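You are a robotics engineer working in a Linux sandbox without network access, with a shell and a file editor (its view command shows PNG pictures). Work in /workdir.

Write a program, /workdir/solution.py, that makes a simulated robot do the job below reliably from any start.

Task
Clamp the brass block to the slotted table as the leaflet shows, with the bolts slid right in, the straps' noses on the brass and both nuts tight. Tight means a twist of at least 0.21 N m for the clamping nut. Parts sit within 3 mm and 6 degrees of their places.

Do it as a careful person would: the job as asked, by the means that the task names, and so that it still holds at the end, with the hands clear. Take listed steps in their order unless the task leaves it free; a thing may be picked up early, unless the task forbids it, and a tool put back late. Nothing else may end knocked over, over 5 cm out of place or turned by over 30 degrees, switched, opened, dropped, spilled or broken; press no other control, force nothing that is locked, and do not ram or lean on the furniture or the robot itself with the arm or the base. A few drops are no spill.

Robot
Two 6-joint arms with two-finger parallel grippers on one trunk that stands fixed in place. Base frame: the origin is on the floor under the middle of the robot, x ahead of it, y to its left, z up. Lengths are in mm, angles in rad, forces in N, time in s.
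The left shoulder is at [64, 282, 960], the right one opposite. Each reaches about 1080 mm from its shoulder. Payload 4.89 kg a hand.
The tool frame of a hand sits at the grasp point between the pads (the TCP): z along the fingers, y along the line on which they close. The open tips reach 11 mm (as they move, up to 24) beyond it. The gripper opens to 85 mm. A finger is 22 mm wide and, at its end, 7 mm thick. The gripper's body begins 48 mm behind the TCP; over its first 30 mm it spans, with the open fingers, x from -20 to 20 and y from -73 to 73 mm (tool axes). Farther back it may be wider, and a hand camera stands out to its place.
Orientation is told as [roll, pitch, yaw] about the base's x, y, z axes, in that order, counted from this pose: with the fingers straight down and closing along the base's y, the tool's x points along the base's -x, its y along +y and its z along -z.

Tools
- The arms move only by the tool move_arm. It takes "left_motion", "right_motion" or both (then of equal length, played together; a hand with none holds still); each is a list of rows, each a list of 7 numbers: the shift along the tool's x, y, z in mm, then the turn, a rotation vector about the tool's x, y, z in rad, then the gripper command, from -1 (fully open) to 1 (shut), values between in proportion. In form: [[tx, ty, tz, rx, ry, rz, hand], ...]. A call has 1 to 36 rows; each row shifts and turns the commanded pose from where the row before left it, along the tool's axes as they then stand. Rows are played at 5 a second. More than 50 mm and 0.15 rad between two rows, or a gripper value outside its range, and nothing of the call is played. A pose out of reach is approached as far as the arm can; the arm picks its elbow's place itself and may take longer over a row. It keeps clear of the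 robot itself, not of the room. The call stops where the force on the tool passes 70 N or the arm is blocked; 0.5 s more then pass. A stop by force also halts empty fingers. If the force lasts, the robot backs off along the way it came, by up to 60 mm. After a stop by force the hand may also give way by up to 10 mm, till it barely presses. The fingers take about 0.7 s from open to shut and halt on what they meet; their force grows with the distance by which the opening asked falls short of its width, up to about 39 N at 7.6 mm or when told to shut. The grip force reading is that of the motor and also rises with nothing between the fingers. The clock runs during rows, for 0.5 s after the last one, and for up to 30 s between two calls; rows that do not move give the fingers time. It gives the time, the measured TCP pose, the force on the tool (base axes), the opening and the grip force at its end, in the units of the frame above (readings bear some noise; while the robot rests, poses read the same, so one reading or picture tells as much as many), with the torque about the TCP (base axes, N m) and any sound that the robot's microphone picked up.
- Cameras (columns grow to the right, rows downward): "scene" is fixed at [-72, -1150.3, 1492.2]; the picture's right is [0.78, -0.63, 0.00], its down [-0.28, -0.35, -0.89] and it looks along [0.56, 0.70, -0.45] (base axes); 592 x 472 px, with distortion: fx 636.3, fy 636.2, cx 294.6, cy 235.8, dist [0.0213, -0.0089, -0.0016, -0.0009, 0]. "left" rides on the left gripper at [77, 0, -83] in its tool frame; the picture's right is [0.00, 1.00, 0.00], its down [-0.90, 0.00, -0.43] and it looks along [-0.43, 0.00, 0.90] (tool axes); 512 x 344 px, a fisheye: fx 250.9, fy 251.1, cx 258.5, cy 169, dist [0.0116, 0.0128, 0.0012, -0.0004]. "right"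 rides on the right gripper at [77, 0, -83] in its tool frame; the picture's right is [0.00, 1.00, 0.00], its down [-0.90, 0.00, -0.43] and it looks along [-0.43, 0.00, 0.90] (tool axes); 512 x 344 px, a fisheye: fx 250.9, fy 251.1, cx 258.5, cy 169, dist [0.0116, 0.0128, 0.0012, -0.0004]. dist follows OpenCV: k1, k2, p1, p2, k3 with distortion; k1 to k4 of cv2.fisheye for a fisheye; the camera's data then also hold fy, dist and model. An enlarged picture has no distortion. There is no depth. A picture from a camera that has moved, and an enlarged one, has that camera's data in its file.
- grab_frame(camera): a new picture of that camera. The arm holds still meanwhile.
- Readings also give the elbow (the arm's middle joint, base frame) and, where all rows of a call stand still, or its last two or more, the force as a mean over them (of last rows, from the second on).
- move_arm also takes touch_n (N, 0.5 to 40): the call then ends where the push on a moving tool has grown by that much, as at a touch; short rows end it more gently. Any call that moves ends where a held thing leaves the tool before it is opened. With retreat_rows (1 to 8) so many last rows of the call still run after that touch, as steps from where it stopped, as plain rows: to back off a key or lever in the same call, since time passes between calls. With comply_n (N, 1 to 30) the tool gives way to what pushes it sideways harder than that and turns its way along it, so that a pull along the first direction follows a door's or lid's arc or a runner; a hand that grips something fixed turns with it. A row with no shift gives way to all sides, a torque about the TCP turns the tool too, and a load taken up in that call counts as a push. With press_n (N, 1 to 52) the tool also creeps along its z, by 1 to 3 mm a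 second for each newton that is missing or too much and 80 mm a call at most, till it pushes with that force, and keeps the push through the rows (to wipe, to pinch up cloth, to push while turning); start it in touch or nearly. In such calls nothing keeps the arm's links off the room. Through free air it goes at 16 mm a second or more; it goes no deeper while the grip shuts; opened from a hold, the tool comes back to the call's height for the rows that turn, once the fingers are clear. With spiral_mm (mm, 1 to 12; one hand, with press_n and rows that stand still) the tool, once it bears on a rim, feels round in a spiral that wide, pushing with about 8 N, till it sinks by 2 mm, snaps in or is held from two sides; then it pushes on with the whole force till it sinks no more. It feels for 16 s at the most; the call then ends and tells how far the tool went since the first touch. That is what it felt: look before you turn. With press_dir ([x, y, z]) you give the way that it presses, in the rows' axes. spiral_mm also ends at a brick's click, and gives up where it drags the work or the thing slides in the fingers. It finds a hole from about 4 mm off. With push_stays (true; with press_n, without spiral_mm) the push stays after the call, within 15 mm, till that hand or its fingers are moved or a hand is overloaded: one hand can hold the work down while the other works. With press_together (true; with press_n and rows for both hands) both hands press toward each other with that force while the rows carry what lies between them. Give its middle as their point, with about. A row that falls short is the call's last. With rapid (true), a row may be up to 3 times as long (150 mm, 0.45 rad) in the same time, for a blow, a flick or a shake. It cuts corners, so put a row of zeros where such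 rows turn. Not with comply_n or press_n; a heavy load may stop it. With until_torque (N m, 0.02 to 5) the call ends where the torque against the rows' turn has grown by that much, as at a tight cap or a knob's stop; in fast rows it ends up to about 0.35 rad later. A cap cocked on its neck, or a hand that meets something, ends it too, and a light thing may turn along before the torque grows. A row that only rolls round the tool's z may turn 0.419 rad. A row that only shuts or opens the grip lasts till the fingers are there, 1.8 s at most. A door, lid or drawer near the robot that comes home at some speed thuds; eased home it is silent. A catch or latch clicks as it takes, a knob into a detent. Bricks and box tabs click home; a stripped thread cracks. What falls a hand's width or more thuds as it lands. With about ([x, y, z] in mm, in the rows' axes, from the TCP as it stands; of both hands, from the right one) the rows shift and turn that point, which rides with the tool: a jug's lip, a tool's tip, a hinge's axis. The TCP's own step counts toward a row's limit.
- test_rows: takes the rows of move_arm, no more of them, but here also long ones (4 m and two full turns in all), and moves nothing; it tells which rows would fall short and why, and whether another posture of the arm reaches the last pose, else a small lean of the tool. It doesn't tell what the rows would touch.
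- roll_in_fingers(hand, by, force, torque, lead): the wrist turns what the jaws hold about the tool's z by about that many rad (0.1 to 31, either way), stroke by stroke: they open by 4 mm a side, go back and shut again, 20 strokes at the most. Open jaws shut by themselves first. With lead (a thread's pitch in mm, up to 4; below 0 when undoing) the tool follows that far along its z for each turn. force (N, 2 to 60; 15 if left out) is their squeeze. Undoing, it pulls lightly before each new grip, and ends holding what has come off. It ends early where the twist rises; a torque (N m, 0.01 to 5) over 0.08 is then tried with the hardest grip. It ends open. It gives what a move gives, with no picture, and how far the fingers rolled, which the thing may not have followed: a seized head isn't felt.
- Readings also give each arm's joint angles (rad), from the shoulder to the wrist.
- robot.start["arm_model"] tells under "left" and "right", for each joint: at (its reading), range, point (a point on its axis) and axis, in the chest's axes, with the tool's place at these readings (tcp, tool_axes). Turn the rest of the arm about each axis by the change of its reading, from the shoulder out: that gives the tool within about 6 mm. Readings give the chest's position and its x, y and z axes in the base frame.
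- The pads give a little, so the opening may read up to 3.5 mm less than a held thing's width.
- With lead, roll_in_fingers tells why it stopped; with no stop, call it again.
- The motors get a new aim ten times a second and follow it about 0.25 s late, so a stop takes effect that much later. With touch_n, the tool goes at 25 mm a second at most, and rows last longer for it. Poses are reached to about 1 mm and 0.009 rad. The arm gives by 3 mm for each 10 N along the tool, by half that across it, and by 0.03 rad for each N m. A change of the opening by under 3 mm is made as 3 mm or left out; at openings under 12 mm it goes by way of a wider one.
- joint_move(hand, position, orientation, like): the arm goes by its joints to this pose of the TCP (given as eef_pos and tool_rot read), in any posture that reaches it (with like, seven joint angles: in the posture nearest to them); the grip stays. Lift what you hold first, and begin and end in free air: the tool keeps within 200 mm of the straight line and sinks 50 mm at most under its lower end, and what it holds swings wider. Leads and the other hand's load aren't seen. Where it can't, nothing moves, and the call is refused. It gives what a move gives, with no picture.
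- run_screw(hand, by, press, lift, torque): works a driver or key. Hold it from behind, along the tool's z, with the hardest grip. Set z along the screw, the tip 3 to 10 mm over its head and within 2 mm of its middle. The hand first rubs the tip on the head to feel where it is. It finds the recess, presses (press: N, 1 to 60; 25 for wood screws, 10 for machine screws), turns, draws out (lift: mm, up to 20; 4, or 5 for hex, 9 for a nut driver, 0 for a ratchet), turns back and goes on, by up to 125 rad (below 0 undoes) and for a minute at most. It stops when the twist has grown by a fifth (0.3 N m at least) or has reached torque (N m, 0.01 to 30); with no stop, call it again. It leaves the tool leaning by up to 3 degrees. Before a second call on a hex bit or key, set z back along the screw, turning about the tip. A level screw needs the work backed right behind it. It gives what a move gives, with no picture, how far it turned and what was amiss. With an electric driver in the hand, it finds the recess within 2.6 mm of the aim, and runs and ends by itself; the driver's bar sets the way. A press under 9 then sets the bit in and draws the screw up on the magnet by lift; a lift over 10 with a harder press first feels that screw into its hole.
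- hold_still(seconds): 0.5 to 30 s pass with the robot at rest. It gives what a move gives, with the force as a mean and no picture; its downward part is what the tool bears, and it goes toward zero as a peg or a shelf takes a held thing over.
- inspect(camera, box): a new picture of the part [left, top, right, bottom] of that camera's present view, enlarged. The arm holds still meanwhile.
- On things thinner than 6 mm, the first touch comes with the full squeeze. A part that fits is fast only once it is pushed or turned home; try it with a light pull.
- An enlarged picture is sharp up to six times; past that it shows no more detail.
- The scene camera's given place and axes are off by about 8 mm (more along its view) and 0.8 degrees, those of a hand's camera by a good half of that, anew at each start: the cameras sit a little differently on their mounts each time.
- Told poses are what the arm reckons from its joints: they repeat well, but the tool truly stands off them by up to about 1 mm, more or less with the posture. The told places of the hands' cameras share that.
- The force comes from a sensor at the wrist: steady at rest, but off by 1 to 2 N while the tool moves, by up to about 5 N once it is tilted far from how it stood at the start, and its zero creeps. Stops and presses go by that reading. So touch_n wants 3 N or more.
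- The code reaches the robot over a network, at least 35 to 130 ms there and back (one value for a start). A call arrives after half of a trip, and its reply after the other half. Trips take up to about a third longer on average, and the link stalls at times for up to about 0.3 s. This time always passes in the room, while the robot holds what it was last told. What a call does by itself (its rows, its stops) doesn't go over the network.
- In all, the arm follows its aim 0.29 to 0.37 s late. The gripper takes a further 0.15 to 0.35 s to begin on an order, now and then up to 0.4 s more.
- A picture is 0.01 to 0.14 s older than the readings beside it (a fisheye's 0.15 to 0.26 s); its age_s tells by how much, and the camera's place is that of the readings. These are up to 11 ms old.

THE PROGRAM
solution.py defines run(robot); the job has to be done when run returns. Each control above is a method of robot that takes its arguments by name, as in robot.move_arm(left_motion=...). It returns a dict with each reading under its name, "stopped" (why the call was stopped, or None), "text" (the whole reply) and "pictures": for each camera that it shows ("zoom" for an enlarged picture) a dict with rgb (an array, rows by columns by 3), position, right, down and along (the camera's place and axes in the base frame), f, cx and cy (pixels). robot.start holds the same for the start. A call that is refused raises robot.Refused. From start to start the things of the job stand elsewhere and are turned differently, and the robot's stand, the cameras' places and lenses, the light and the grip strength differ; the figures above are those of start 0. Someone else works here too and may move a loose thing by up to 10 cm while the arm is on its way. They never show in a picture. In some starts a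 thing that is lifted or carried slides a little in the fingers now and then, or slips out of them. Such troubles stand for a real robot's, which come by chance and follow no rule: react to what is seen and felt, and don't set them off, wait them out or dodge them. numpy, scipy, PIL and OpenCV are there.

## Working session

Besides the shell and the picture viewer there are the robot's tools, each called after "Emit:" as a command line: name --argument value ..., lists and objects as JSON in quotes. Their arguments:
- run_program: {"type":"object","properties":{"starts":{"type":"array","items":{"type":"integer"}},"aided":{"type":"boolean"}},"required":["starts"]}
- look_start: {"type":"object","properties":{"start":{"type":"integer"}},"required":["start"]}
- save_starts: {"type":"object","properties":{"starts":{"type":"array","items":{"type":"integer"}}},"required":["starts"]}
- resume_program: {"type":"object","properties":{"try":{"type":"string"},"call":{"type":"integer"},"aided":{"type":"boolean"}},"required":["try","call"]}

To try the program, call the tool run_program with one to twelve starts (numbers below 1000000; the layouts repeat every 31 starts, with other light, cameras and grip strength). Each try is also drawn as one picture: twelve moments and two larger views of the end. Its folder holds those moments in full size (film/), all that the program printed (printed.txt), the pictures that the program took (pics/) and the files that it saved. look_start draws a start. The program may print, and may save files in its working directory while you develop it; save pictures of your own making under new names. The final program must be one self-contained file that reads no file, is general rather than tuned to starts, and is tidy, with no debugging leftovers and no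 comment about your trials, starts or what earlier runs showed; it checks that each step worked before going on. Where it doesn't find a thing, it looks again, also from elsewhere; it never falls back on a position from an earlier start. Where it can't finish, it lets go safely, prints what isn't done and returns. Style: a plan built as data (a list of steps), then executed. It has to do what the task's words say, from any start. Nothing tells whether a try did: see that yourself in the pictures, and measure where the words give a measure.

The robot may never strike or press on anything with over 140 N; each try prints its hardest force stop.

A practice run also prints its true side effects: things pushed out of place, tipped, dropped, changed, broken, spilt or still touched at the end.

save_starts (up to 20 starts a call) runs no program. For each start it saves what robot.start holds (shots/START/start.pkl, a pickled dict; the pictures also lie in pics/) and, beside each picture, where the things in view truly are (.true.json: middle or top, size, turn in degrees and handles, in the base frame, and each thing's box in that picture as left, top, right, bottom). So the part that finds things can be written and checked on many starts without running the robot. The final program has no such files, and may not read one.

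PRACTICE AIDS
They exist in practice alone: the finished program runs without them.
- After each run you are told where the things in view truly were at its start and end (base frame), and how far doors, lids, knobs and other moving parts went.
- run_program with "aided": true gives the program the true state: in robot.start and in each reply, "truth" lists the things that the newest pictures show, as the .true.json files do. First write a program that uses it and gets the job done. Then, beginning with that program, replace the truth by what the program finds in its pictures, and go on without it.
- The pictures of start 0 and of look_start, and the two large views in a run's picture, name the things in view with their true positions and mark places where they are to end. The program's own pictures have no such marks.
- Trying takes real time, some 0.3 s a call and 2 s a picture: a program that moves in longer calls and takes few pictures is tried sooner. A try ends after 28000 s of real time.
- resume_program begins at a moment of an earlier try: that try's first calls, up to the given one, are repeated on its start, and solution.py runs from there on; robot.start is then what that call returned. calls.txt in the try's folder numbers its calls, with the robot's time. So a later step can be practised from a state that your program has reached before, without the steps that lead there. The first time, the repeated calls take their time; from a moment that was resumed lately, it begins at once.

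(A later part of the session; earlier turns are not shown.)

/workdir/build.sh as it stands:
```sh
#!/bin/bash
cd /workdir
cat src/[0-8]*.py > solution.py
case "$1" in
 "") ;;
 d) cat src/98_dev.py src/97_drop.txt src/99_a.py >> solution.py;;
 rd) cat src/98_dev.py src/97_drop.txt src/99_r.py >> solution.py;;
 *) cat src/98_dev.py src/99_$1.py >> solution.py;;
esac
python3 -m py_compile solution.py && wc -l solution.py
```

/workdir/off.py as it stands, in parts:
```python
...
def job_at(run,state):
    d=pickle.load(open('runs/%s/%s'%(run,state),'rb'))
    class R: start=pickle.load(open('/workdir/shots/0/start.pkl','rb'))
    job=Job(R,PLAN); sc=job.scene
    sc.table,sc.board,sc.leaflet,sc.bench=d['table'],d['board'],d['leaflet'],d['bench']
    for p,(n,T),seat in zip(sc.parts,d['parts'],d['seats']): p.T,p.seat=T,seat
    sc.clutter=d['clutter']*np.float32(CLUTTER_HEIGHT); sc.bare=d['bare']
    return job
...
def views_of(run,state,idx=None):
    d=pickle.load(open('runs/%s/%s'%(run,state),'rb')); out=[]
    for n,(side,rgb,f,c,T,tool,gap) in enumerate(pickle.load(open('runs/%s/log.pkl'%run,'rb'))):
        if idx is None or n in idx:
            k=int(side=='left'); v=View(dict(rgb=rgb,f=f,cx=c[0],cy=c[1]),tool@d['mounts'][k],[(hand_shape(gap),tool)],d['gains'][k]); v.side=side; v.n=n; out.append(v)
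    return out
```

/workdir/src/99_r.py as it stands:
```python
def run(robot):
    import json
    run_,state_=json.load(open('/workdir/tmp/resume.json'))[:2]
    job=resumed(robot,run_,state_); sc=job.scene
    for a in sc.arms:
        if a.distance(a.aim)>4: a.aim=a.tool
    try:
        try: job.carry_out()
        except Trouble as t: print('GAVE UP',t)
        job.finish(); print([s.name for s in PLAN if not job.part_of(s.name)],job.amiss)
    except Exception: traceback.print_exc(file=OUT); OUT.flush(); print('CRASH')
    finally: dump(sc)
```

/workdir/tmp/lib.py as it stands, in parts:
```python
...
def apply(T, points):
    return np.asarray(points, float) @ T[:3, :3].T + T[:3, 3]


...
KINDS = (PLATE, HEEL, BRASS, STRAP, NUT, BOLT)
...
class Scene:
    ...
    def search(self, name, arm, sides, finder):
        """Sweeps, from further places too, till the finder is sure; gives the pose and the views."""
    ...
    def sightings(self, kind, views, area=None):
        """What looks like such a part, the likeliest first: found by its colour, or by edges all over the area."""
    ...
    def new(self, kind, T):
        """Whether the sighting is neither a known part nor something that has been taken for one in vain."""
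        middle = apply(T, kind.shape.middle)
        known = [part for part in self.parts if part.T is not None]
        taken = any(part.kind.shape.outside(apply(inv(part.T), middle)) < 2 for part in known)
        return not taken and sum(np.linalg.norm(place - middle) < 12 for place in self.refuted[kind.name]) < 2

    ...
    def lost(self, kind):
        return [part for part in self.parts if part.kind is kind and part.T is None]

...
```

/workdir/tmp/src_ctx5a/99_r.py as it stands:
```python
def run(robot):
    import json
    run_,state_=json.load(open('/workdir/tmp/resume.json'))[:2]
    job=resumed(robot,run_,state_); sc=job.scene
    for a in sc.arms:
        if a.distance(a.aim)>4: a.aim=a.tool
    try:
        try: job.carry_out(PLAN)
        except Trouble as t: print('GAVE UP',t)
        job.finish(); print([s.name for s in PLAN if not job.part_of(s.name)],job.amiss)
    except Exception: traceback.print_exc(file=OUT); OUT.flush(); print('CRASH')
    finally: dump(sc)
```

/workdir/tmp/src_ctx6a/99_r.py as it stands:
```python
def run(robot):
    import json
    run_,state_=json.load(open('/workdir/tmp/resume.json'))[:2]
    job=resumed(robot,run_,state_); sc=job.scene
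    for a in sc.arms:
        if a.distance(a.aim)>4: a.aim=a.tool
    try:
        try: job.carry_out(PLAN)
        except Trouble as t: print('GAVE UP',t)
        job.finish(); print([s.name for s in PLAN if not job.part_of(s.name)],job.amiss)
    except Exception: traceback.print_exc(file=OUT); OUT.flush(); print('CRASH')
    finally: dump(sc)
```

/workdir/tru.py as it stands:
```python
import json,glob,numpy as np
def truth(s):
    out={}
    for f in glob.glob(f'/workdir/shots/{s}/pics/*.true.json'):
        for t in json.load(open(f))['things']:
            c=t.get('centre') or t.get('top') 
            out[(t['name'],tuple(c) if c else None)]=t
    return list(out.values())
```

```bash
cd /workdir; cat t12.py; cat ck.py; cat dv.sh; cat src/98_dev.py; cat src/97_drop.txt; cat src/99_a.py; df -h . | tail -1
```

```text
from off import *
import os,re
for run in sys.argv[1:]:
    st=min((f for f in os.listdir('runs/'+run) if f.startswith('state')),key=lambda f:int(f[5:-4]))
    n=int(re.search(r'resting v(\d+)',open('runs/%s/dev.txt'%run).read()).group(1))
    job=job_at(run,st); sc=job.scene; V=views_of(run,st,range(n)); ref=[(p.kind,p.T) for p in sc.parts]
    for p in sc.parts: p.T=None
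    t=time.time(); out=[]
    for kind in KINDS:
        S=sc.sightings(kind,V); good=[];bad=[]
        for f in S:
            ok=any(k is kind and T is not None and np.linalg.norm(apply(T,k.shape.middle)-apply(f.T,k.shape.middle))<6 for k,T in ref)
            if sc.new(kind,f.T):
                if ok: good.append(f.score); sc.lost(kind)[0].T=f.T
                else: bad.append(f.score)
        out.append('%s %s|%.2f'%(kind.name[:2],' '.join('%.2f'%g for g in good),max(bad,default=0)))
    print(run,'%.0fs'%(time.time()-t),'  '.join(out),flush=True)
"""ck.py run_prefix: short dev summary"""
import sys,glob,re
for d in sorted(glob.glob('/workdir/runs/'+sys.argv[1]+'*')):
    t=open(d+'/dev.txt').read()
    low=[m for m in re.findall(r'(measure|sight|pick|examine) v(\d+) ([\d.]+)/',t) if float(m[2])<.5]
    F=[max(abs(float(x)) for x in m.split()) for m in re.findall(r' F \[([^\]]*)\]',t)]
    print(d.split('/')[-1],'borne',re.findall(r'borne ([\d.]+) grip (\d+)',t),'low',[' '.join(m) for m in low],'Fmax',max(F),'spirals',t.count("{'press_n': 8.0, 'spiral"),'presses',t.count("{'press_n'"),re.findall(r'cpu (\d+)',t),'CRASH' if 'Traceback' in t else '')
#!/bin/bash
# dv.sh start [grep-pattern]
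d=$(ls -d /workdir/runs/*_start$1 | tail -1)
sed 's/np.float64//g; s/np.int64//g; s/  */ /g; s/\[ /[/g; s/ \]/]/g; s/stopped in row/ROW/; s/(right h*//; s/(left h*//' $d/dev.txt | tr -d "'" | grep -E "${2:-.}"
import pickle,time,os,traceback
np.set_printoptions(precision=2,suppress=True,linewidth=200)
TRUTH=[None]; LOG=[]; OUT=open('dev.txt','w'); JOB=[]; NC=[0]
def say(*a): print(*a,file=OUT,flush=True)
class Spy:
    def __init__(s,r): s.r=r; s.start=r.start; s.Refused=r.Refused
    def __getattr__(s,n):
        f=getattr(s.r,n)
        def g(**k):
            out=f(**k); NC[0]+=1
            if n=='inspect' and out.get('truth'): TRUTH[0]=out['truth']
            if 'thud' in out['text'].lower() or 'crack' in out['text'].lower() or 'spiral_mm' in k or (out.get('stopped') and not k.get('touch_n') and not k.get('until_torque')): say('   TEXT',[l for l in out['text'].split('\n') if not l.startswith(('left_','right_','chest','time_s'))])
            return out
        return g
_pic=Arm.picture
def picture(self,point,radius):
    v=_pic(self,point,radius); v.side=self.side; v.tool=self.tool; v.gap=self.gap; v.raw=np.clip(v.rgb/self.gains,0,255).round().astype(np.uint8); v.n=len(LOG); LOG.append((v.side,v.raw,v.f,v.centre,v.T.copy(),v.tool,v.gap)); return v
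Arm.picture=picture
_play=Arm.play
def play(self,poses,**o):
    st=_play(self,poses,**o)
    if o or len(poses)<6 or st: 
        d=offset(self.aim,self.tool)
        say('   #%d'%NC[0],self.side[0],len(poses)-1,{k:v for k,v in o.items() if k!='press_dir'} or '',(st or '')[:24],'miss',d[:3],(d[3:]*1000).round().astype(int),'z %.1f'%self.tool[2,3],'F',self.force,'gap',self.gap)
    return st
Arm.play=play
FITS=[]
_refine=refine
import sys
def refine(shape,T,views,*a,**k):
    f=_refine(shape,T,views,*a,**k); who=sys._getframe(1).f_code.co_name
    if who in('pick','measure','sight','inspect','resting','examine','review'):
        d=offset(T,f.T); FITS.append(tile(who,shape,f,views[0],a[2] if len(a)>2 else ()))
        say(' ',who,'v%d'%views[0].n,'%.2f/%.2f'%(f.score,f.weakest),'at',f.T[:3,3],'moved',d[:3],np.degrees(d[3:]))
    return f
def wrap(cls,name,fmt=None):
    f=getattr(cls,name)
    def g(self,*a,**k):
        r=f(self,*a,**k)
        if fmt: say(' ',name,fmt(self,a,r))
        return r
    setattr(cls,name,g)
mv=lambda s,a,m: m and ('%.1f'%m.cost,m.arm.side,'final' if m.final else 'stage',m.end is not None and str(m.end[:3,3].round())+' up %.1f'%m.end[2,2],'slant %.0f'%np.degrees(np.arccos(np.clip(-m.grasp[2,2],-1,1))),int(m.width),int(m.opening))
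wrap(Planner,'from_rest',mv); wrap(Planner,'from_hand',mv); wrap(Planner,'anyhow',mv)
wrap(Scene,'feel_table',lambda s,a,r:'%.2f seen %.2f'%(r,a[0][2,3])); wrap(Job,'clear_away',lambda s,a,r:(a[1].kind.name,r))
wrap(Job,'lower',lambda s,a,r:'over %.2f'%r)
wrap(Hold,'measure',lambda s,a,r:s.grip[:3,3])
def tile(who,sh,f,v,scr,size=256):
    c=v.project(apply(f.T,sh.middle)[None])[0]; r=sh.radius*v.scale(f.T[:3,3])*1.1
    if sh is TABLE: c=np.array([256,256.]); r=256
    k=size/(2*r); M=np.array([[k,0,size/2-k*c[0]],[0,k,size/2-k*c[1]]])
    im=cv2.warpAffine(v.raw,M,(size,size),flags=cv2.INTER_CUBIC)
    for p in np.rint(v.outline(sh,f.T,scr)[1]*k+M[:,2]).astype(int):
        if 0<=p[0]<size and 0<=p[1]<size: im[p[1],p[0]]=(0,255,255)
    cv2.putText(im,'%s v%d %.2f'%(who,v.n,f.score),(3,12),0,.42,(255,255,0)); return im
def dump(sc):
    pickle.dump(LOG,open('log.pkl','wb'))
    pickle.dump(state(sc),open('scene.pkl','wb'))
    if FITS: np.save('tiles.npy',np.array(FITS))
    import resource; u=resource.getrusage(resource.RUSAGE_SELF); say('cpu',u.ru_utime,'MB',u.ru_maxrss//1024)
def state(sc):
    return dict(table=sc.table,board=sc.board,leaflet=sc.leaflet,bench=sc.bench,parts=[(p.kind.name,p.T) for p in sc.parts],seats=[p.seat for p in sc.parts],traces=[p.traces for p in sc.parts],clutter=sc.clutter>0,bare=sc.bare,mounts=[a.mount for a in sc.arms],gains=[a.gains for a in sc.arms],aims=[a.aim for a in sc.arms],openings=[a.opening for a in sc.arms])
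def restore(sc,d):
    sc.table,sc.board,sc.leaflet,sc.bench=d['table'],d['board'],d['leaflet'],d['bench']
    for p,(n,T),seat in zip(sc.parts,d['parts'],d['seats']): p.T,p.seat=T,seat and seat.replace('brass block','brass')
    for p,t in zip(sc.parts,d.get('traces',[])): p.traces=t
    sc.clutter=d['clutter']*np.float32(CLUTTER_HEIGHT); sc.bare=d['bare']
    for a,m,g,aim,o in zip(sc.arms,d['mounts'],d['gains'],d['aims'],d['openings']): a.mount,a.gains,a.aim,a.opening=m,g,aim,o
_advance=Job.advance
def advance(self,step):
    say('==',step.name,'call',NC[0],'t',max(a.state['time_s'] for a in self.scene.arms)); pickle.dump(state(self.scene),open('state%d.pkl'%NC[0],'wb'))
    return _advance(self,step)
Job.advance=advance
def resumed(robot,run,state_file):
    s=int(run.split('start')[-1]); base=pickle.load(open('/workdir/shots/%d/start.pkl'%s,'rb'))
    spy=Spy(robot); now=robot.start; spy.start=base
    job=Job(spy,PLAN)
    for a in job.scene.arms: a.state=now
    restore(job.scene,pickle.load(open('/workdir/runs/%s/%s'%(run,state_file),'rb')))
    return job

_sw=Wrench.swing
def swing(self,to,rate,pitch=0.,**o):
    r=_sw(self,to,rate,pitch,**o)
    if o: say('  swing',o,'STOP' if r else '','%.2f'%(self.angle-self.first),self.arm.twist,self.arm.force,'grip',self.arm.state[self.arm.side+'_grasp_force'],self.arm.gap)
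    return r
Wrench.swing=swing
wrap(Wrench,'borne',lambda s,a,r:'%.2f grip %.0f'%(r,s.arm.state[s.arm.side+'_grasp_force']))
_rec=Job.recover
def recover(self,step):
    say('!! TROUBLE',sys.exc_info()[1],'call',NC[0]); return _rec(self,step)
Job.recover=recover
_fp=Scene.find_parts
def find_parts(self,views,*k):
    was=[p for p in self.parts if p.T is None]; t=time.process_time(); _fp(self,views,*k)
    say('  found',len(k),'v%d-%d'%(views[0].n,views[-1].n) if views else '','%.0fs'%(time.process_time()-t),' '.join(p.kind.name[:2]+('-' if p.T is None else '%d,%d'%tuple(p.middle[:2])+('' if p.T[2,2]>.95 else '/%.1f'%p.T[2,2])) for p in was))
Scene.find_parts=find_parts
_study=Scene.study; REC=[]
_recognise=recognise
def recognise(*a,**k):
    f=_recognise(*a,**k); REC.append(f and round(float(f.score),2)); REC[:]=REC[-9:]; return f
def true_of(kind):
    tr=TRUTH[0]; tr=(tr['things'] if isinstance(tr,dict) else tr) or []
    return [np.array(t.get('centre') or t.get('top')) for t in tr if t['name']==kind.name]
def study(self,part):
    at=part.middle; REC.clear(); n=len(LOG); t=time.process_time(); r=_study(self,part); at=part.middle if r else at
    near=min(true_of(part.kind),key=lambda c:np.linalg.norm(c-at),default=None)
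    say('  study',part.kind.name[:5],'v%d'%n,REC,'%.0fs'%(time.process_time()-t),'OK' if r else 'NO',at.round(1),part.T[2,:3].round(2) if r else '','' if near is None else 'true %s'%(near-at).round(0)); return r
Scene.study=study
_ini=Job.__init__
def ini(self,robot,plan): _ini(self,robot,plan); JOB.append(self)
Job.__init__=ini
_run=run
_travel=Scene.travel; DROPPED=Counter(); RNG=[]
import json; CFG=json.load(open('/workdir/tmp/drop.json'))
def travel(self,arm,end,held=None,load=None):
    if not RNG: RNG.append(np.random.default_rng(int(abs(self.arms[0].lens['position'][0]*1000+self.arms[0].lens['f']*1e4))+CFG.get('seed',0)))
    rng=RNG[0]
    if held is not None and DROPPED[id(held)]<CFG.get('times',1) and JOB[0].final:
        DROPPED[id(held)]+=1
        if rng.random()<CFG['p'].get(held.kind.name[:2],0):
            tall=max([59 if p.kind is BOLT else 30 for p in self.parts if p is not held and p.seat is None],default=0)
            path=arm.route(self.terrain(held,least=BOARD_HEIGHT+tall),end,load); k=max(3,int(len(path)*rng.uniform(*CFG.get('frac',(.1,.95)))))
            arm.follow(path[:k],still=1); up=arm.nearest(shifted(arm.aim,rng.uniform(*CFG.get('up',(12,27)))*Z)); arm.follow([up],still=1)
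            for _ in range(20):
                c=apply(up,(0,0,22)); R=spin(level(rng.uniform(0,6.28))*rng.uniform(*CFG.get('tilt',(.2,1.0)))); T=pose(R@up[:3,:3],c+R@(up[:3,3]-c)); ter=self.terrain(held)
                if arm.reaches(T[None],15)[0] and arm.body_room(ter,T[None],85)[0]>5 and ter.room(T[None],load,ter.far)[0]>3 and -T[2,2]>.45: arm.follow(arm.between(up,T),still=2); break
            say('!! DEVDROP',held.kind.name,apply(arm.aim,(0,0,22)).round()); arm.set_fingers(min(arm.gap+25,85)); arm.follow(arm.between(arm.aim,up),still=1); arm.set_fingers(0)
            raise Trouble('dev drop')
    return _travel(self,arm,end,held,load)
Scene.travel=travel
_bring=Job.bring; Job.final=False
def bring(self,step,move):
    self.final=move.final
    try: return _bring(self,step,move)
    finally: self.final=False
Job.bring=bring
if CFG.get('noscrew'):
    PLAN[-2:]=[s._replace(drive=lambda *a:None) for s in PLAN[-2:]]
    _inp=Job.in_place
    Job.in_place=lambda s,st,T: _inp(s,st,shifted(T,-7.2*Z) if st.kind is NUT else T)
def run(robot):
    try: _run(Spy(robot))
    except Exception: traceback.print_exc(file=OUT); OUT.flush(); print('CRASH')
    finally: dump(JOB[0].scene)
/dev/vda        252G   11G   71G  13% /
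```

```bash
cd /workdir; ./build.sh a; ls runs | tail -30
```

```text
2225 solution.py
024_start7
025_start10
025_start11
025_start15
025_start5
026_start39
026_start40
027_start43
028_start10
029_start10
030_start10
031_start36
031_start40
031_start46
032_start33
032_start36
032_start39
032_start44
032_start46
032_start47
033_start31
033_start45
033_start48
033_start49
033_start50
033_start67
035_start31
036_start32
036_start34
036_start38
```

```bash
cd /workdir; grep -m1 found runs/032_start36/dev.txt; grep -m1 found runs/033_start48/dev.txt; cat > t20.py <<'E'
from off import *
import os,re
for run in sys.argv[1:]:
    st=min((f for f in os.listdir('runs/'+run) if f.startswith('state')),key=lambda f:int(f[5:-4]))
    n=int(re.search(r'resting v(\d+)',open('runs/%s/dev.txt'%run).read()).group(1))
    job=job_at(run,st); sc=job.scene; V=views_of(run,st,range(n)); ref=[(p.kind,p.T) for p in sc.parts]
    for p in sc.parts: p.T=None
    for kind in KINDS:
        S=sc.sightings(kind,V)
        for f in S:
            if sc.new(kind,f.T) and f.score>.4:
                print(run,kind.name,'%.2f'%f.score,apply(f.T,kind.shape.middle).round(), [None if T is None else apply(T,k.shape.middle).round() for k,T in ref if k is kind])
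                if f.score>.5 and sc.lost(kind): sc.lost(kind)[0].T=f.T
E
python3 t20.py 032_start36 033_start48
```

```text
  found 0 v4-11 33s ne871,127 he909,-8/0.0 he- br693,92 st757,11 st827,2 cl711,-66 cl707,-164 sl787,-66 sl770,-174
  found 0 v4-11 38s ne927,279 he948,125/0.9 he903,-32 br741,318 st876,151 st806,160 cl759,116 cl- sl851,66 sl858,-8
032_start36 nest plate 0.79 [872. 128. 796.] [array([872., 128., 796.])]
032_start36 heel block 0.74 [909.  -8. 796.] [array([909.,  -8., 796.]), None]
032_start36 heel block 0.58 [ 902. -175.  793.] [array([909.,  -8., 796.]), None]
032_start36 brass block 0.74 [694.  93. 795.] [array([694.,  93., 795.])]
032_start36 strap clamp 0.79 [757.  11. 794.] [array([757.,  11., 794.]), array([827.,   2., 794.])]
032_start36 strap clamp 0.78 [827.   2. 794.] [array([757.,  11., 794.]), array([827.,   2., 794.])]
032_start36 clamping nut 0.78 [711. -67. 795.] [array([711., -67., 795.]), array([ 708., -165.,  795.])]
032_start36 clamping nut 0.64 [ 708. -165.  795.] [array([711., -67., 795.]), array([ 708., -165.,  795.])]
032_start36 slot bolt 0.66 [788. -66. 818.] [array([788., -66., 818.]), array([ 770., -175.,  817.])]
032_start36 slot bolt 0.52 [ 770. -175.  817.] [array([788., -66., 818.]), array([ 770., -175.,  817.])]
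033_start48 nest plate 0.78 [928. 279. 797.] [array([928., 279., 797.])]
033_start48 heel block 0.79 [949. 125. 796.] [array([949., 125., 796.]), array([904., -33., 803.])]
033_start48 heel block 0.77 [904. -33. 803.] [array([949., 125., 796.]), array([904., -33., 803.])]
033_start48 brass block 0.80 [742. 318. 793.] [array([742., 318., 793.])]
033_start48 strap clamp 0.83 [876. 152. 795.] [array([876., 152., 795.]), array([806., 161., 794.])]
033_start48 strap clamp 0.80 [806. 161. 794.] [array([876., 152., 795.]), array([806., 161., 794.])]
033_start48 clamping nut 0.82 [760. 117. 795.] [array([760., 117., 795.]), None]
033_start48 clamping nut 0.68 [776. -44. 790.] [array([760., 117., 795.]), None]
033_start48 slot bolt 0.69 [852.  66. 819.] [array([852.,  66., 819.]), array([859.,  -9., 819.])]
033_start48 slot bolt 0.64 [859.  -9. 819.] [array([852.,  66., 819.]), array([859.,  -9., 819.])]
```

Emit:
run_program --starts '[51,52,53,54]'

```text
start 51: the program ran to its end; ended at 1398 s after 809 calls; force stops 0; side effects: none; picture: runs/037_start51/film.png
truly, at the start (base frame, mm): slotted table middle [793.0, -308.0, 797.0], turned -95.0 degrees; nest plate middle [882.0, 93.0, 794.0], turned 66.0 degrees; brass block middle [704.0, 211.0, 796.0], turned 106.0 degrees; slot bolt middle [779.0, -13.0, 818.0], turned -89.0 degrees; heel block middle [869.0, 1.0, 803.0], turned 53.0 degrees; strap clamp middle [742.0, 75.0, 794.0], turned 91.0 degrees; slot bolt middle [781.0, -79.0, 818.0], turned -89.0 degrees; heel block middle [870.0, -130.0, 796.0], turned 3.0 degrees; strap clamp middle [813.0, 67.0, 794.0], turned -89.0 degrees; clamping nut middle [719.0, -14.0, 795.0], turned -89.0 degrees; clamping nut middle [714.0,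 -119.0, 795.0], turned 145.0 degrees; clamp set board middle [778.0, 49.0, 787.0], turned -89.0 degrees; large screwdriver middle [794.0, 493.0, 792.0], turned -112.0 degrees
truly, at the end (base frame, mm): slotted table middle [793.0, -308.0, 797.0], turned -95.0 degrees; nest plate middle [792.0, -309.0, 813.0], turned 85.0 degrees; brass block middle [792.0, -309.0, 824.0], turned 85.0 degrees; slot bolt middle [798.0, -258.0, 824.0], turned -94.0 degrees; heel block middle [800.0, -227.0, 817.0], turned -96.0 degrees; strap clamp middle [798.0, -254.0, 836.0], turned 86.0 degrees; slot bolt middle [788.0, -359.0, 824.0], turned -92.0 degrees; heel block middle [785.0, -390.0, 817.0], turned -95.0 degrees; strap clamp middle [787.0, -363.0, 836.0], turned -95.0 degrees; clamping nut middle [798.0, -258.0, 847.0], turned -155.0 degrees; clamping nut middle [788.0, -359.0, 847.0], turned 79.0 degrees; tailstock handwheel middle [776.0, 612.0, 883.0], turned to -0.0 degrees (shut 0.0, open 360.0); large screwdriver middle [794.0, 493.0, 792.0], turned -112.0 degrees; feed handwheel middle [712.0, 630.0, 815.0], turned to 0.0 degrees (shut 0.0, open 360.0); small screwdriver middle [789.0, 556.0, 786.0], turned -128.0 degrees; swarf tangle middle [730.0, 698.0, 829.0], turned -90.0 degrees
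truly, parts that move: tailstock handwheel turns from 0 (shut) to 360 (open) degrees: -0 at the start, -0 to -0 on the way, -0 at the end; feed handwheel turns from 0 (shut) to 360 (open) degrees: 0 at the start, 0 to 0 on the way, 0 at the end; drill lever turns from 0 (shut) to 72 (open) degrees: -0 at the start, -0 to -0 on the way, -0 at the end; digital scale tare button slides from 0 (shut) to 2 (open) mm: -0 at the start, -0 to -0 on the way, -0 at the end; drill switch turns from 0 (shut) to 24 (open) degrees: 0 at the start, 0 to 0 on the way, 0 at the end; table clamp screw turns from 0 (shut) to 360 (open) degrees: 0 at the start, 0 to 0 on the way, 0 at the end
The brass block is clamped.

start 52: the program ran to its end; ended at 1614 s after 865 calls; force stops 0; side effects: none; picture: runs/037_start52/film.png
truly, at the start (base frame, mm): slotted table middle [825.0, -257.0, 797.0], turned -87.0 degrees; nest plate middle [844.0, 190.0, 796.0], turned 56.0 degrees; brass block middle [725.0, 185.0, 796.0], turned -88.0 degrees; slot bolt middle [781.0, 7.0, 818.0], turned -88.0 degrees; heel block middle [886.0, 27.0, 796.0], turned -58.0 degrees; strap clamp middle [742.0, 94.0, 794.0], turned 92.0 degrees; slot bolt middle [784.0, -59.0, 818.0], turned -88.0 degrees; heel block middle [901.0, -74.0, 790.0], turned -18.0 degrees; strap clamp middle [813.0, 88.0, 794.0], turned -88.0 degrees; clamping nut middle [733.0, 3.0, 795.0], turned -50.0 degrees; clamping nut middle [731.0, -89.0, 795.0], turned 176.0 degrees; clamp set board middle [778.0, 69.0, 787.0], turned -88.0 degrees; leaflet middle [800.0, -625.0, 913.0], turned -90.0 degrees
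truly, at the end (base frame, mm): slotted table middle [825.0, -257.0, 797.0], turned -87.0 degrees; nest plate middle [825.0, -257.0, 813.0], turned -87.0 degrees; brass block middle [825.0, -258.0, 824.0], turned 93.0 degrees; slot bolt middle [823.0, -207.0, 824.0], turned -88.0 degrees; heel block middle [829.0, -339.0, 817.0], turned -87.0 degrees; strap clamp middle [828.0, -312.0, 836.0], turned -85.0 degrees; slot bolt middle [827.0, -308.0, 824.0], turned -86.0 degrees; heel block middle [821.0, -176.0, 817.0], turned -87.0 degrees; strap clamp middle [822.0, -203.0, 836.0], turned 93.0 degrees; clamping nut middle [823.0, -207.0, 847.0], turned 158.0 degrees; clamping nut middle [827.0, -308.0, 847.0], turned 108.0 degrees; large screwdriver middle [794.0, 542.0, 792.0], turned -112.0 degrees; leaflet middle [800.0, -625.0, 913.0], turned -90.0 degrees; tailstock handwheel middle [776.0, 662.0, 883.0], turned to -0.0 degrees (shut 0.0, open 360.0); feed handwheel middle [712.0, 679.0, 815.0], turned to 0.0 degrees (shut 0.0, open 360.0); small screwdriver middle [789.0, 606.0, 786.0], turned -128.0 degrees
truly, parts that move: tailstock handwheel turns from 0 (shut) to 360 (open) degrees: -0 at the start, -0 to -0 on the way, -0 at the end; feed handwheel turns from 0 (shut) to 360 (open) degrees: 0 at the start, 0 to 0 on the way, 0 at the end; drill lever turns from 0 (shut) to 72 (open) degrees: -0 at the start, -0 to -0 on the way, -0 at the end; drill switch turns from 0 (shut) to 24 (open) degrees: 0 at the start, 0 to 0 on the way, 0 at the end; digital scale tare button slides from 0 (shut) to 2 (open) mm: -0 at the start, -0 to -0 on the way, -0 at the end; table clamp screw turns from 0 (shut) to 360 (open) degrees: 0 at the start, 0 to 0 on the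 way, 0 at the end
Trying again to lay the first strap on: the strap clamp is not in the fingers.
The brass block is clamped.

start 53: the program ran to its end; ended at 1626 s after 850 calls; force stops 0; side effects: none; picture: runs/037_start53/film.png
truly, at the start (base frame, mm): slotted table middle [696.0, -315.0, 797.0], turned -95.0 degrees; nest plate middle [783.0, 191.0, 796.0], turned -61.0 degrees; brass block middle [644.0, 181.0, 795.0], turned 50.0 degrees; slot bolt middle [742.0, -27.0, 818.0], turned -90.0 degrees; heel block middle [860.0, 3.0, 790.0], turned 175.0 degrees; strap clamp middle [707.0, 61.0, 794.0], turned 90.0 degrees; slot bolt middle [716.0, -107.0, 818.0], turned -72.0 degrees; heel block middle [756.0, -161.0, 795.0], turned -15.0 degrees; strap clamp middle [777.0, 52.0, 794.0], turned -90.0 degrees; clamping nut middle [690.0, -34.0, 795.0], turned 85.0 degrees; clamping nut middle [643.0, -85.0, 791.0], turned -141.0 degrees; clamp set board middle [742.0, 35.0, 787.0], turned -90.0 degrees; leaflet middle [734.0, -673.0, 913.0], turned -91.0 degrees; large screwdriver middle [744.0, 492.0, 792.0], turned -112.0 degrees; t-handle key middle [795.0, 434.0, 784.0], turned -35.0 degrees; digital scale tare button middle [909.0, -380.0, 799.0], slid to -0.0 (shut 0.0, open 2.0)
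truly, at the end (base frame, mm): slotted table middle [696.0, -315.0, 797.0], turned -95.0 degrees; nest plate middle [696.0, -315.0, 813.0], turned -95.0 degrees; brass block middle [696.0, -316.0, 824.0], turned 86.0 degrees; slot bolt middle [692.0, -365.0, 824.0], turned -95.0 degrees; heel block middle [702.0, -233.0, 817.0], turned 85.0 degrees; strap clamp middle [692.0, -369.0, 836.0], turned -96.0 degrees; slot bolt middle [700.0, -265.0, 824.0], turned -96.0 degrees; heel block middle [689.0, -397.0, 817.0], turned -95.0 degrees; strap clamp middle [700.0, -260.0, 836.0], turned 86.0 degrees; clamping nut middle [692.0, -365.0, 847.0], turned -86.0 degrees; clamping nut middle [700.0, -265.0, 847.0], turned 65.0 degrees; tailstock handwheel middle [726.0, 612.0, 883.0], turned to -0.0 degrees (shut 0.0, open 360.0); large screwdriver middle [744.0, 492.0, 792.0], turned -112.0 degrees; feed handwheel middle [662.0, 629.0, 815.0], turned to 0.0 degrees (shut 0.0, open 360.0); small screwdriver middle [739.0, 556.0, 786.0], turned -128.0 degrees; leaflet middle [734.0, -673.0, 913.0], turned -91.0 degrees
truly, parts that move: digital scale tare button slides from 0 (shut) to 2 (open) mm: -0 at the start, -0 to -0 on the way, -0 at the end; tailstock handwheel turns from 0 (shut) to 360 (open) degrees: -0 at the start, -0 to -0 on the way, -0 at the end; feed handwheel turns from 0 (shut) to 360 (open) degrees: 0 at the start, 0 to 0 on the way, 0 at the end; drill lever turns from 0 (shut) to 72 (open) degrees: -0 at the start, -0 to -0 on the way, -0 at the end; drill switch turns from 0 (shut) to 24 (open) degrees: 0 at the start, 0 to 0 on the way, 0 at the end; drill quill slides from 0 (shut) to 36 (open) mm: -0 at the start, -0 to -0 on the way, -0 at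 the end; table clamp screw turns from 0 (shut) to 360 (open) degrees: 0 at the start, 0 to 0 on the way, 0 at the end
Trying again to stand the first heel block at its marks: the heel block is not where it was.
The brass block is clamped.

start 54: the program ran to its end; ended at 1730 s after 915 calls; force stops 0; side effects: none; picture: runs/037_start54/film.png
truly, at the start (base frame, mm): slotted table middle [829.0, -196.0, 797.0], turned -105.0 degrees; nest plate middle [893.0, 261.0, 796.0], turned -94.0 degrees; brass block middle [808.0, 315.0, 796.0], turned 17.0 degrees; slot bolt middle [834.0, 85.0, 818.0], turned -94.0 degrees; heel block middle [870.0, 94.0, 804.0], turned 77.0 degrees; strap clamp middle [804.0, 175.0, 794.0], turned 86.0 degrees; slot bolt middle [829.0, 19.0, 818.0], turned -94.0 degrees; heel block middle [948.0, 19.0, 790.0], turned 30.0 degrees; strap clamp middle [873.0, 162.0, 794.0], turned -94.0 degrees; clamping nut middle [747.0, 100.0, 795.0], turned -127.0 degrees; clamping nut middle [748.0, 17.0, 795.0], turned 117.0 degrees; clamp set board middle [837.0, 147.0, 787.0], turned -94.0 degrees; large screwdriver middle [844.0, 592.0, 792.0], turned -112.0 degrees; t-handle key middle [895.0, 534.0, 784.0], turned -35.0 degrees; small screwdriver middle [839.0, 656.0, 786.0], turned -128.0 degrees; wooden mallet middle [940.0, 496.0, 811.0], turned -90.0 degrees
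truly, at the end (base frame, mm): slotted table middle [829.0, -196.0, 797.0], turned -105.0 degrees; nest plate middle [829.0, -196.0, 813.0], turned -105.0 degrees; brass block middle [829.0, -196.0, 824.0], turned 75.0 degrees; slot bolt middle [842.0, -147.0, 824.0], turned -103.0 degrees; heel block middle [851.0, -118.0, 817.0], turned 75.0 degrees; strap clamp middle [843.0, -143.0, 836.0], turned 75.0 degrees; slot bolt middle [816.0, -245.0, 824.0], turned -105.0 degrees; heel block middle [808.0, -275.0, 817.0], turned 75.0 degrees; strap clamp middle [815.0, -249.0, 836.0], turned -103.0 degrees; clamping nut middle [842.0, -147.0, 847.0], turned 133.0 degrees; clamping nut middle [816.0, -245.0, 847.0], turned 55.0 degrees; leaflet middle [850.0, -575.0, 913.0], turned -90.0 degrees
truly, parts that move: drill lever turns from 0 (shut) to 72 (open) degrees: -0 at the start, -0 to -0 on the way, -0 at the end; digital scale tare button slides from 0 (shut) to 2 (open) mm: -0 at the start, -0 to -0 on the way, -0 at the end; drill switch turns from 0 (shut) to 24 (open) degrees: 0 at the start, 0 to 0 on the way, 0 at the end; table clamp screw turns from 0 (shut) to 360 (open) degrees: 0 at the start, 0 to 0 on the way, 0 at the end
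Trying again to stand the first heel block at its marks: the heel block is no longer where it was.
Trying again to stand the first heel block at its marks: the heel block is not where it was.
The brass block is clamped.
```

```bash
cd /workdir; python3 ck.py 037; for s in 51 52 53 54; do echo "--- $s"; ./dv.sh $s '^(!!| feel| found| clear|cpu| any)' ; done
```

```text
037_start51 borne [('0.25', '26'), ('0.24', '26'), ('0.28', '25')] low [] Fmax 13.9 spirals 0 presses 0 ['92'] 
037_start52 borne [('0.29', '37'), ('0.28', '37')] low [] Fmax 16.0 spirals 0 presses 0 ['107'] 
037_start53 borne [('0.31', '42'), ('0.37', '42')] low [] Fmax 16.5 spirals 0 presses 1 ['115'] 
037_start54 borne [('0.28', '28'), ('0.26', '28')] low ['measure 21 0.37', 'pick 64 0.03'] Fmax 15.5 spirals 0 presses 0 ['116'] 
--- 51
 feel_table 806.01 seen 805.68
 found 0 v4-11 41s ne882,93 he869,-130/0.9 he- br704,211 st812,67 st742,75 cl713,-119 cl719,-14 sl780,-79 sl779,-13
 found 0 v46-51 13s he868,0 st806,7
 found 0 v46-51 0s 
cpu 92.854305 MB 396
--- 52
 feel_table 805.90 seen 805.17
 found 0 v4-11 41s ne844,189 he886,26/0.9 he900,-73/-0.0 br724,184 st812,87 st742,93 cl732,2 cl730,-89 sl783,-59 sl781,6
!! TROUBLE the strap clamp is not in the fingers call 363
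 found 0 v75-77 4s st799,183
cpu 107.890445 MB 389
--- 53
 feel_table 806.10 seen 805.26
 found 0 v4-11 42s ne782,191 he755,-160/0.0 he860,2/0.0 br643,181 st707,61 st776,52 cl642,-84/0.7 cl689,-34 sl715,-107 sl741,-27
!! TROUBLE the heel block is not where it was call 202
 found 0 v46-48 1s he786,-160/0.0
cpu 115.956264 MB 393
--- 54
 feel_table 805.60 seen 805.86
 found 0 v4-11 41s ne892,261 he870,93 he947,18/0.0 br807,315 st873,161 st804,175 cl747,16 cl747,99 sl829,18 sl833,84
!! TROUBLE the heel block is no longer where it was call 320
!! TROUBLE the heel block is not where it was call 333
 found 0 v69-71 1s he875,44
cpu 116.936502 MB 384
```

```bash
cd /workdir; ./dv.sh 54 '^(==|!!| from_| any| study| found| pick| resting)' | sed -n 1,70p | cut -c1-200
```

```text
 found 0 v4-11 41s ne892,261 he870,93 he947,18/0.0 br807,315 st873,161 st804,175 cl747,16 cl747,99 sl829,18 sl833,84
== slide the first bolt in call 66 t 125.6
 resting v18 0.78/0.59 at [829.09 18.53 788.61] moved [0.06 -0.01 0.] [0. 0. -0.07]
 study slot v18 [0.79] 1s OK [829.1 18.5 818.1] [0. 0. 1.] 
 from_rest (0.5, right, final, [816. -245. 794.] up 1.0, slant 0, 7, 21)
 pick v20 0.75/0.65 at [829.18 18.36 788.61] moved [0.09 -0.18 -0.] [-0. -0. -0.12]
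 from_hand (0.0, right, final, [816. -245. 794.] up 1.0, slant 0, 7, 14)
== slide the second bolt in call 97 t 213.4
 resting v24 0.79/0.71 at [833.2 84.51 788.6] moved [-0.01 0. -0.01] [-0. 0. 0.05]
 study slot v24 [0.81] 1s OK [833.2 84.5 818.1] [-0. 0. 1.] 
 from_rest (1.0, right, final, [842. -148. 794.] up 1.0, slant 8, 7, 21)
 pick v26 0.86/0.69 at [833.15 84.59 788.6] moved [-0.05 0.08 -0.] [-0. -0. 0.02]
== set the nest plate on the pins call 128 t 271.7
 resting v30 0.82/0.78 at [893.04 261.23 788.61] moved [0.15 -0.04 0.01] [-0. -0. 0.01]
 study nest v30 [0.92] 1s OK [893. 261.2 795.7] [-0. -0. 1.] 
 from_rest (3.6, left, stage, [820. 36. 789.] up 1.0, slant 0, 54, 68)
 pick v32 0.75/0.53 at [892.48 261.51 788.62] moved [-0.56 0.28 0.] [0. -0. 0.06]
== set the nest plate on the pins call 155 t 328.1
 resting v34 0.91/0.87 at [819.98 35.34 788.61] moved [-0.04 -0.03 0.] [0. -0. 0.01]
 study nest v34 [0.92] 1s OK [820. 35.3 795.7] [0. 0. 1.] 
 from_rest (0.5, right, final, [829. -196. 806.] up 1.0, slant 0, 54, 68)
 pick v36 0.86/0.67 at [820.19 35.44 788.61] moved [0.21 0.1 0.] [0. -0. 0.06]
== lay the brass in the nest call 186 t 390.9
 resting v40 0.81/0.69 at [808. 314.64 795.46] moved [0.13 0.07 0.01] [0. 0. 0.05]
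 study brass v40 [0.84] 1s OK [808. 314.6 795.5] [-0. 0. 1.] 
 from_rest (3.9, left, stage, [758. -70. 786.] up 1.0, slant 0, 44, 58)
 pick v42 0.88/0.80 at [807.95 315. 795.46] moved [-0.04 0.35 -0.] [-0. 0. 0.02]
== lay the brass in the nest call 212 t 447.4
 resting v44 0.88/0.79 at [757.42 -70.64 786.45] moved [-0.02 -0.02 -0.] [-0. 0. -0.04]
 study brass v44 [0.89] 1s OK [757.4 -70.6 786.4] [-0. -0. 1.] 
 from_rest (0.9, right, final, [829. -196. 823.] up 1.0, slant 0, 44, 58)
 pick v46 0.91/0.81 at [757.37 -70.87 786.45] moved [-0.05 -0.23 0.] [-0. 0. 0.02]
== stand the first heel block at its marks call 243 t 508.1
 resting v50 0.71/0.56 at [939.78 12.46 789.48] moved [0.48 -0.23 0.01] [-0. -0. 0.13]
 study heel v50 [0.78, 0.77] 3s OK [948.2 18.7 789.5] [1. 0. 0.] 
 from_rest (12.9, right, stage, [811. 23. 798.] up 0.0, slant 120, 30, 44)
 pick v54 0.77/0.55 at [939.03 12.77 789.24] moved [-0.76 0.31 -0.24] [0.1 0.07 -0.21]
== stand the first heel block at its marks call 277 t 592.7
 resting v56 0.77/0.69 at [810.27 22.53 798.48] moved [0.02 0.01 0.] [0. 0. -0.09]
 study heel v56 [0.81, 0.78] 3s OK [815.5 31.6 798.5] [1. -0. 0.] 
 from_rest (6.6, left, stage, [816. 32. 792.] up 1.0, slant 45, 30, 44)
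 pick v60 0.74/0.54 at [810.34 22.46 798.5] moved [0.08 -0.07 0.03] [0.01 0.02 0.03]
== stand the first heel block at its marks call 310 t 666.1
 resting v62 0.92/0.86 at [814.24 32.11 792.35] moved [-0.08 0.05 -0.] [-0. -0. 0.09]
 study heel v62 [0.92] 1s OK [814.2 32.1 802.8] [0. -0. 1.] 
 from_rest (0.4, right, final, [807. -275. 806.] up 1.0, slant 0, 30, 44)
 pick v64 0.03/0.05 at [814.86 32.22 792.35] moved [0.62 0.1 0.] [0. -0. -1.69]
!! TROUBLE the heel block is no longer where it was call 320
== stand the first heel block at its marks call 321 t 696.7
 study heel v65 [0.01, 0.01, 0.01] 7s NO [814.2 32.1 802.8] 
!! TROUBLE the heel block is not where it was call 333
 found 0 v69-71 1s he875,44
 resting v72 0.69/0.41 at [875.88 45.27 792.36] moved [0.35 0.04 0.01] [0. 0. -0.]
 study heel v72 [0.83] 1s OK [875.9 45.3 802.8] [0. 0. 1.] 
== stand the first heel block at its marks call 349 t 759.2
 resting v74 0.66/0.58 at [875.71 45.1 792.36] moved [0.24 0.01 0.] [-0. 0. -0.25]
 study heel v74 [0.73] 1s OK [875.7 45.1 802.8] [0. 0. 1.] 
 from_rest (4.7, right, final, [807. -275. 806.] up 1.0, slant 15, 30, 44)
 pick v76 0.85/0.70 at [875.21 44.74 792.29] moved [-0.5 -0.36 -0.06] [-0.1 0.06 0.42]
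== stand the second heel block at its marks call 380 t 822.1
 resting v80 0.74/0.69 at [873.47 93.46 793.35] moved [0.15 0.02 0.01] [0.33 0.34 0.08]
 study heel v80 [0.8, 0.83] 2s OK [870.5 94.1 803.3] [0. -0.29 0.96] 
 from_rest (1.2, right, final, [850. -117. 806.] up 1.0, slant 0, 30, 44)
 pick v84 0.85/0.75 at [872.87 93.12 793.19] moved [-0.6 -0.34 -0.16] [-0.11 0.02 0.37]
== lay the first strap on call 419 t 899.8
 resting v88 0.77/0.58 at [873.85 166.07 788.6] moved [0.12 -0.13 -0.] [0. -0. -0.18]
 study strap v88 [0.79] 1s OK [873.6 161.6 793.5] [0. -0. 1.] 
 from_rest (3.3, left, stage, [762. -70. 780.] up 1.0, slant 0, 24, 38)
 pick v90 0.85/0.69 at [873.45 166.36 788.6] moved [-0.4 0.29 0.] [0. -0. 0.08]
== lay the first strap on call 446 t 956.5
```

```bash
cd /workdir; ./dv.sh 54 | sed -n 1,50p | cut -c1-220; cat tl.py; cat vw.py
```

```text
 #5 l 1 miss [0.3 0.6 0.4] [-2 -2 0] z 1070.1 F [0.6 -0.2 0.2] gap 85.2
 #9 l 1 miss [0.3 0.7 0.4] [-2 -2 0] z 1070.1 F [0.4 -0.3 0.4] gap 85.2
 #13 l 1 miss [0.3 0.6 0.4] [-2 -2 0] z 1070.1 F [0.4 -0.1 0.3] gap 85.2
 #14 r 3 miss [-0.1 0.83 -0.7] [-2 0 5] z 1099.0 F [0.4 -0.4 0.4] gap 85.2
 #33 r 28 {touch_n: 4.0} ROW 27 miss [-0.02 1.25 -0.08] [5 0 5] z 829.8 F [0.1 -0.2 1.4] gap 16.3
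 feel_table 805.60 seen 805.86
 #36 r 1 miss [0.8 0.3 -1.2] [0 -2 2] z 1068.5 F [0.5 -0.1 -0.6] gap 16.3
 #40 r 1 miss [0.9 0.4 -1.2] [0 -2 2] z 1068.5 F [0.2 0.2 -0.1] gap 16.3
 #44 r 1 miss [0.9 0.4 -1.2] [0 -2 2] z 1068.5 F [0.3 -0.4 -0.1] gap 16.3
 found 0 v4-11 41s ne892,261 he870,93 he947,18/0.0 br807,315 st873,161 st804,175 cl747,16 cl747,99 sl829,18 sl833,84
== slide the first bolt in call 66 t 125.6
 resting v18 0.78/0.59 at [829.09 18.53 788.61] moved [0.06 -0.01 0.] [0. 0. -0.07]
 study slot v18 [0.79] 1s OK [829.1 18.5 818.1] [0. 0. 1.] 
 from_rest (0.5, right, final, [816. -245. 794.] up 1.0, slant 0, 7, 21)
 pick v20 0.75/0.65 at [829.18 18.36 788.61] moved [0.09 -0.18 -0.] [-0. -0. -0.12]
 #76 r 4 miss [-0.98 1.04 -1.35] [0 0 1] z 871.4 F [0.8 0.7 0.2] gap 22.3
 #77 r 3 miss [-0.46 0.49 -1.51] [1 2 3] z 872.6 F [0.7 0.1 0.2] gap 22.3
 #78 r 3 miss [-0.64 0.93 -0.56] [1 2 4] z 873.7 F [0.6 0.1 0.3] gap 22.3
 #79 r 13 {touch_n: 5.0} miss [0.32 0.74 -0.15] [0 0 1] z 830.6 F [0.4 0.1 0.6] gap 22.3
 #80 r 1 miss [0.32 0.74 -0.05] [0 0 1] z 830.7 F [0.6 0.4 0.6] gap 7.6
 measure v21 0.37/0.23 at [798.57 -300.11 855.61] moved [-1.3 1.73 0.] [0.04 0.11 4.1]
 measure [0.89 -0.05 51.23]
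 from_hand (0.0, right, final, [816. -245. 794.] up 1.0, slant 0, 7, 14)
 sight v22 0.89/0.74 at [828.64 -196.45 805.6] moved [-0.06 -0.15 -0.] [-0. 0. -0.06]
 #87 r 10 {touch_n: 6.0} miss [-0.43 1.51 0.06] [1 2 -2] z 859.9 F [0.9 0.2 -0.2] gap 7.6
 #88 r 4 miss [-0.43 1.41 0.06] [1 2 -2] z 859.9 F [0.7 0.3 0.2] gap 7.6
 #89 r 3 miss [-0.76 1.52 0.23] [2 4 -3] z 860.0 F [0.7 0.3 -0.2] gap 7.6
 #90 r 3 miss [-0.29 0.93 0.29] [-4 0 3] z 859.9 F [0.7 0.2 -0.3] gap 7.6
 #91 r 10 {touch_n: 4.0} ROW 9 miss [0.47 -0.39 -0.02] [-4 -5 6] z 845.2 F [0.6 0. 0.5] gap 7.6
 lower over 0.06
 #92 r 22 {touch_n: 6.0} miss [-0.23 -1.62 0.18] [-12 -2 4] z 845.4 F [-1. -5.1 1.3] gap 7.6
 #93 r 1 miss [-0.33 -1.62 0.18] [-15 -3 4] z 845.4 F [0.3 0. 0.2] gap 14.4
 examine v23 0.77/0.63 at [816.16 -244.62 793.9] moved [0.5 0.21 -0.] [-0. -0. 0.16]
== slide the second bolt in call 97 t 213.4
 resting v24 0.79/0.71 at [833.2 84.51 788.6] moved [-0.01 0. -0.01] [-0. 0. 0.05]
 study slot v24 [0.81] 1s OK [833.2 84.5 818.1] [-0. 0. 1.] 
 from_rest (1.0, right, final, [842. -148. 794.] up 1.0, slant 8, 7, 21)
 pick v26 0.86/0.69 at [833.15 84.59 788.6] moved [-0.05 0.08 -0.] [-0. -0. 0.02]
 #107 r 4 miss [-0.52 0.35 -0.68] [-3 -4 6] z 871.6 F [0.9 0.5 1.] gap 22.1
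 #108 r 3 miss [-0.84 0.61 -0.46] [-2 -1 1] z 872.5 F [0.5 0.9 0.4] gap 22.1
 #109 r 3 miss [-1.06 0.76 -0.34] [-5 -5 7] z 872.4 F [0.4 0.2 0.1] gap 22.1
 #110 r 13 {touch_n: 5.0} miss [-0.23 -0.09 -0.94] [-3 -4 6] z 829.7 F [0.5 0.8 0.3] gap 22.1
 #111 r 1 miss [-0.23 -0.09 -0.74] [-2 -3 6] z 829.9 F [0.5 0.7 0.5] gap 7.6
 measure v27 0.73/0.60 at [857.5 -89.47 855.] moved [-0.09 -0.02 -0.] [0. 0.13 -0.2]
 measure [3.57 -0.02 41.19]
 sight v28 0.86/0.68 at [828.85 -196.24 805.6] moved [0.21 0.21 -0.] [0. 0. 0.01]
 #118 r 12 {touch_n: 6.0} miss [0.3 -0.04 -1.21] [-1 -3 -2] z 848.7 F [0.4 0.3 -0.1] gap 7.6
 #119 r 4 miss [0.3 -0.04 -1.11] [-1 -3 -2] z 848.8 F [0.6 -0.1 -0.1] gap 7.6
 #120 r 3 miss [0.39 -0.27 -1.11] [-1 -6 4] z 849.9 F [0.3 0.5 -0.2] gap 7.6
 #121 r 3 miss [0.69 -0.41 -0.12] [-2 -9 3] z 850.9 F [0.7 0.5 0.3] gap 7.6
"""tl.py run 'v v v' cols: fit tiles by view number"""
import sys,numpy as np,cv2,glob,re
d=sorted(glob.glob('/workdir/runs/'+sys.argv[1]))[-1]; t=np.load(d+'/tiles.npy')
vs=[int(m.group(1)) for m in re.finditer(r'^  (?:pick|measure|sight|resting|examine|review) v(\d+)',open(d+'/dev.txt').read(),re.M)]
want=[int(v) for v in sys.argv[2].split()]; cols=int(sys.argv[3]) if len(sys.argv)>3 else 4
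ims=[t[i] for i,v in enumerate(vs) if v in want]
while len(ims)%cols: ims.append(np.zeros_like(ims[0]))
cv2.imwrite('/workdir/tmp/t.png',np.vstack([np.hstack(ims[k:k+cols]) for k in range(0,len(ims),cols)])[...,::-1]); print(len(t))
"""vw.py run 'n n n' cols [size]: raw views"""
import sys,pickle,glob,numpy as np,cv2
d=sorted(glob.glob('/workdir/runs/'+sys.argv[1]))[-1]; L=pickle.load(open(d+'/log.pkl','rb')); size=int(sys.argv[4]) if len(sys.argv)>4 else 320
ims=[]
for n in map(int,sys.argv[2].split()):
    im=L[n][1]; o=np.zeros((512,512,3),np.uint8); o[:im.shape[0],:im.shape[1]]=im[:512,:512]; o=cv2.resize(o,(size,size),interpolation=cv2.INTER_AREA); cv2.putText(o,str(n),(3,12),0,.45,(255,255,0)); ims.append(o)
cols=int(sys.argv[3])
while len(ims)%cols: ims.append(np.zeros_like(ims[0]))
cv2.imwrite('/workdir/tmp/v.png',np.vstack([np.hstack(ims[k:k+cols]) for k in range(0,len(ims),cols)])[...,::-1])
```

```bash
cd /workdir; python3 tl.py '037_start54' '20 21 26 27' 4; python3 vw.py 037_start54 '21 27' 2 512
```

```text
82
```

View /workdir/tmp/t.png

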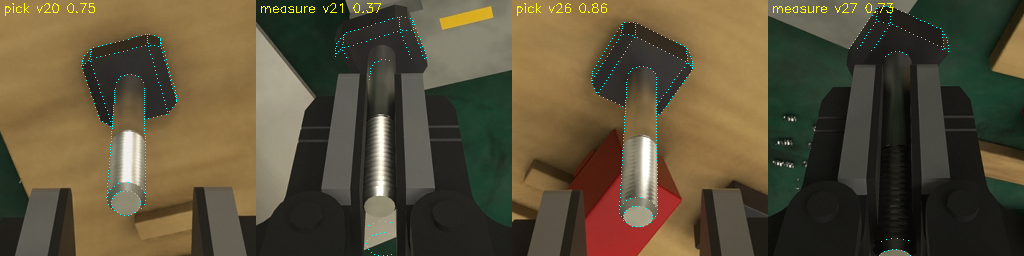

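View /workdir/tmp/v.png

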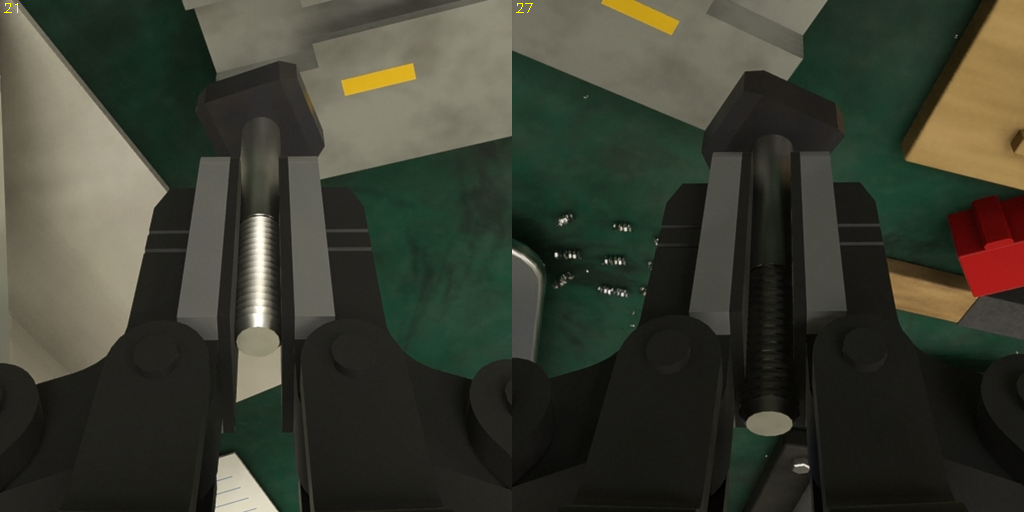

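```bash
cd /workdir; cp -r src tmp/src_ctx7a; ./build.sh
```

```text
2108 solution.py
```

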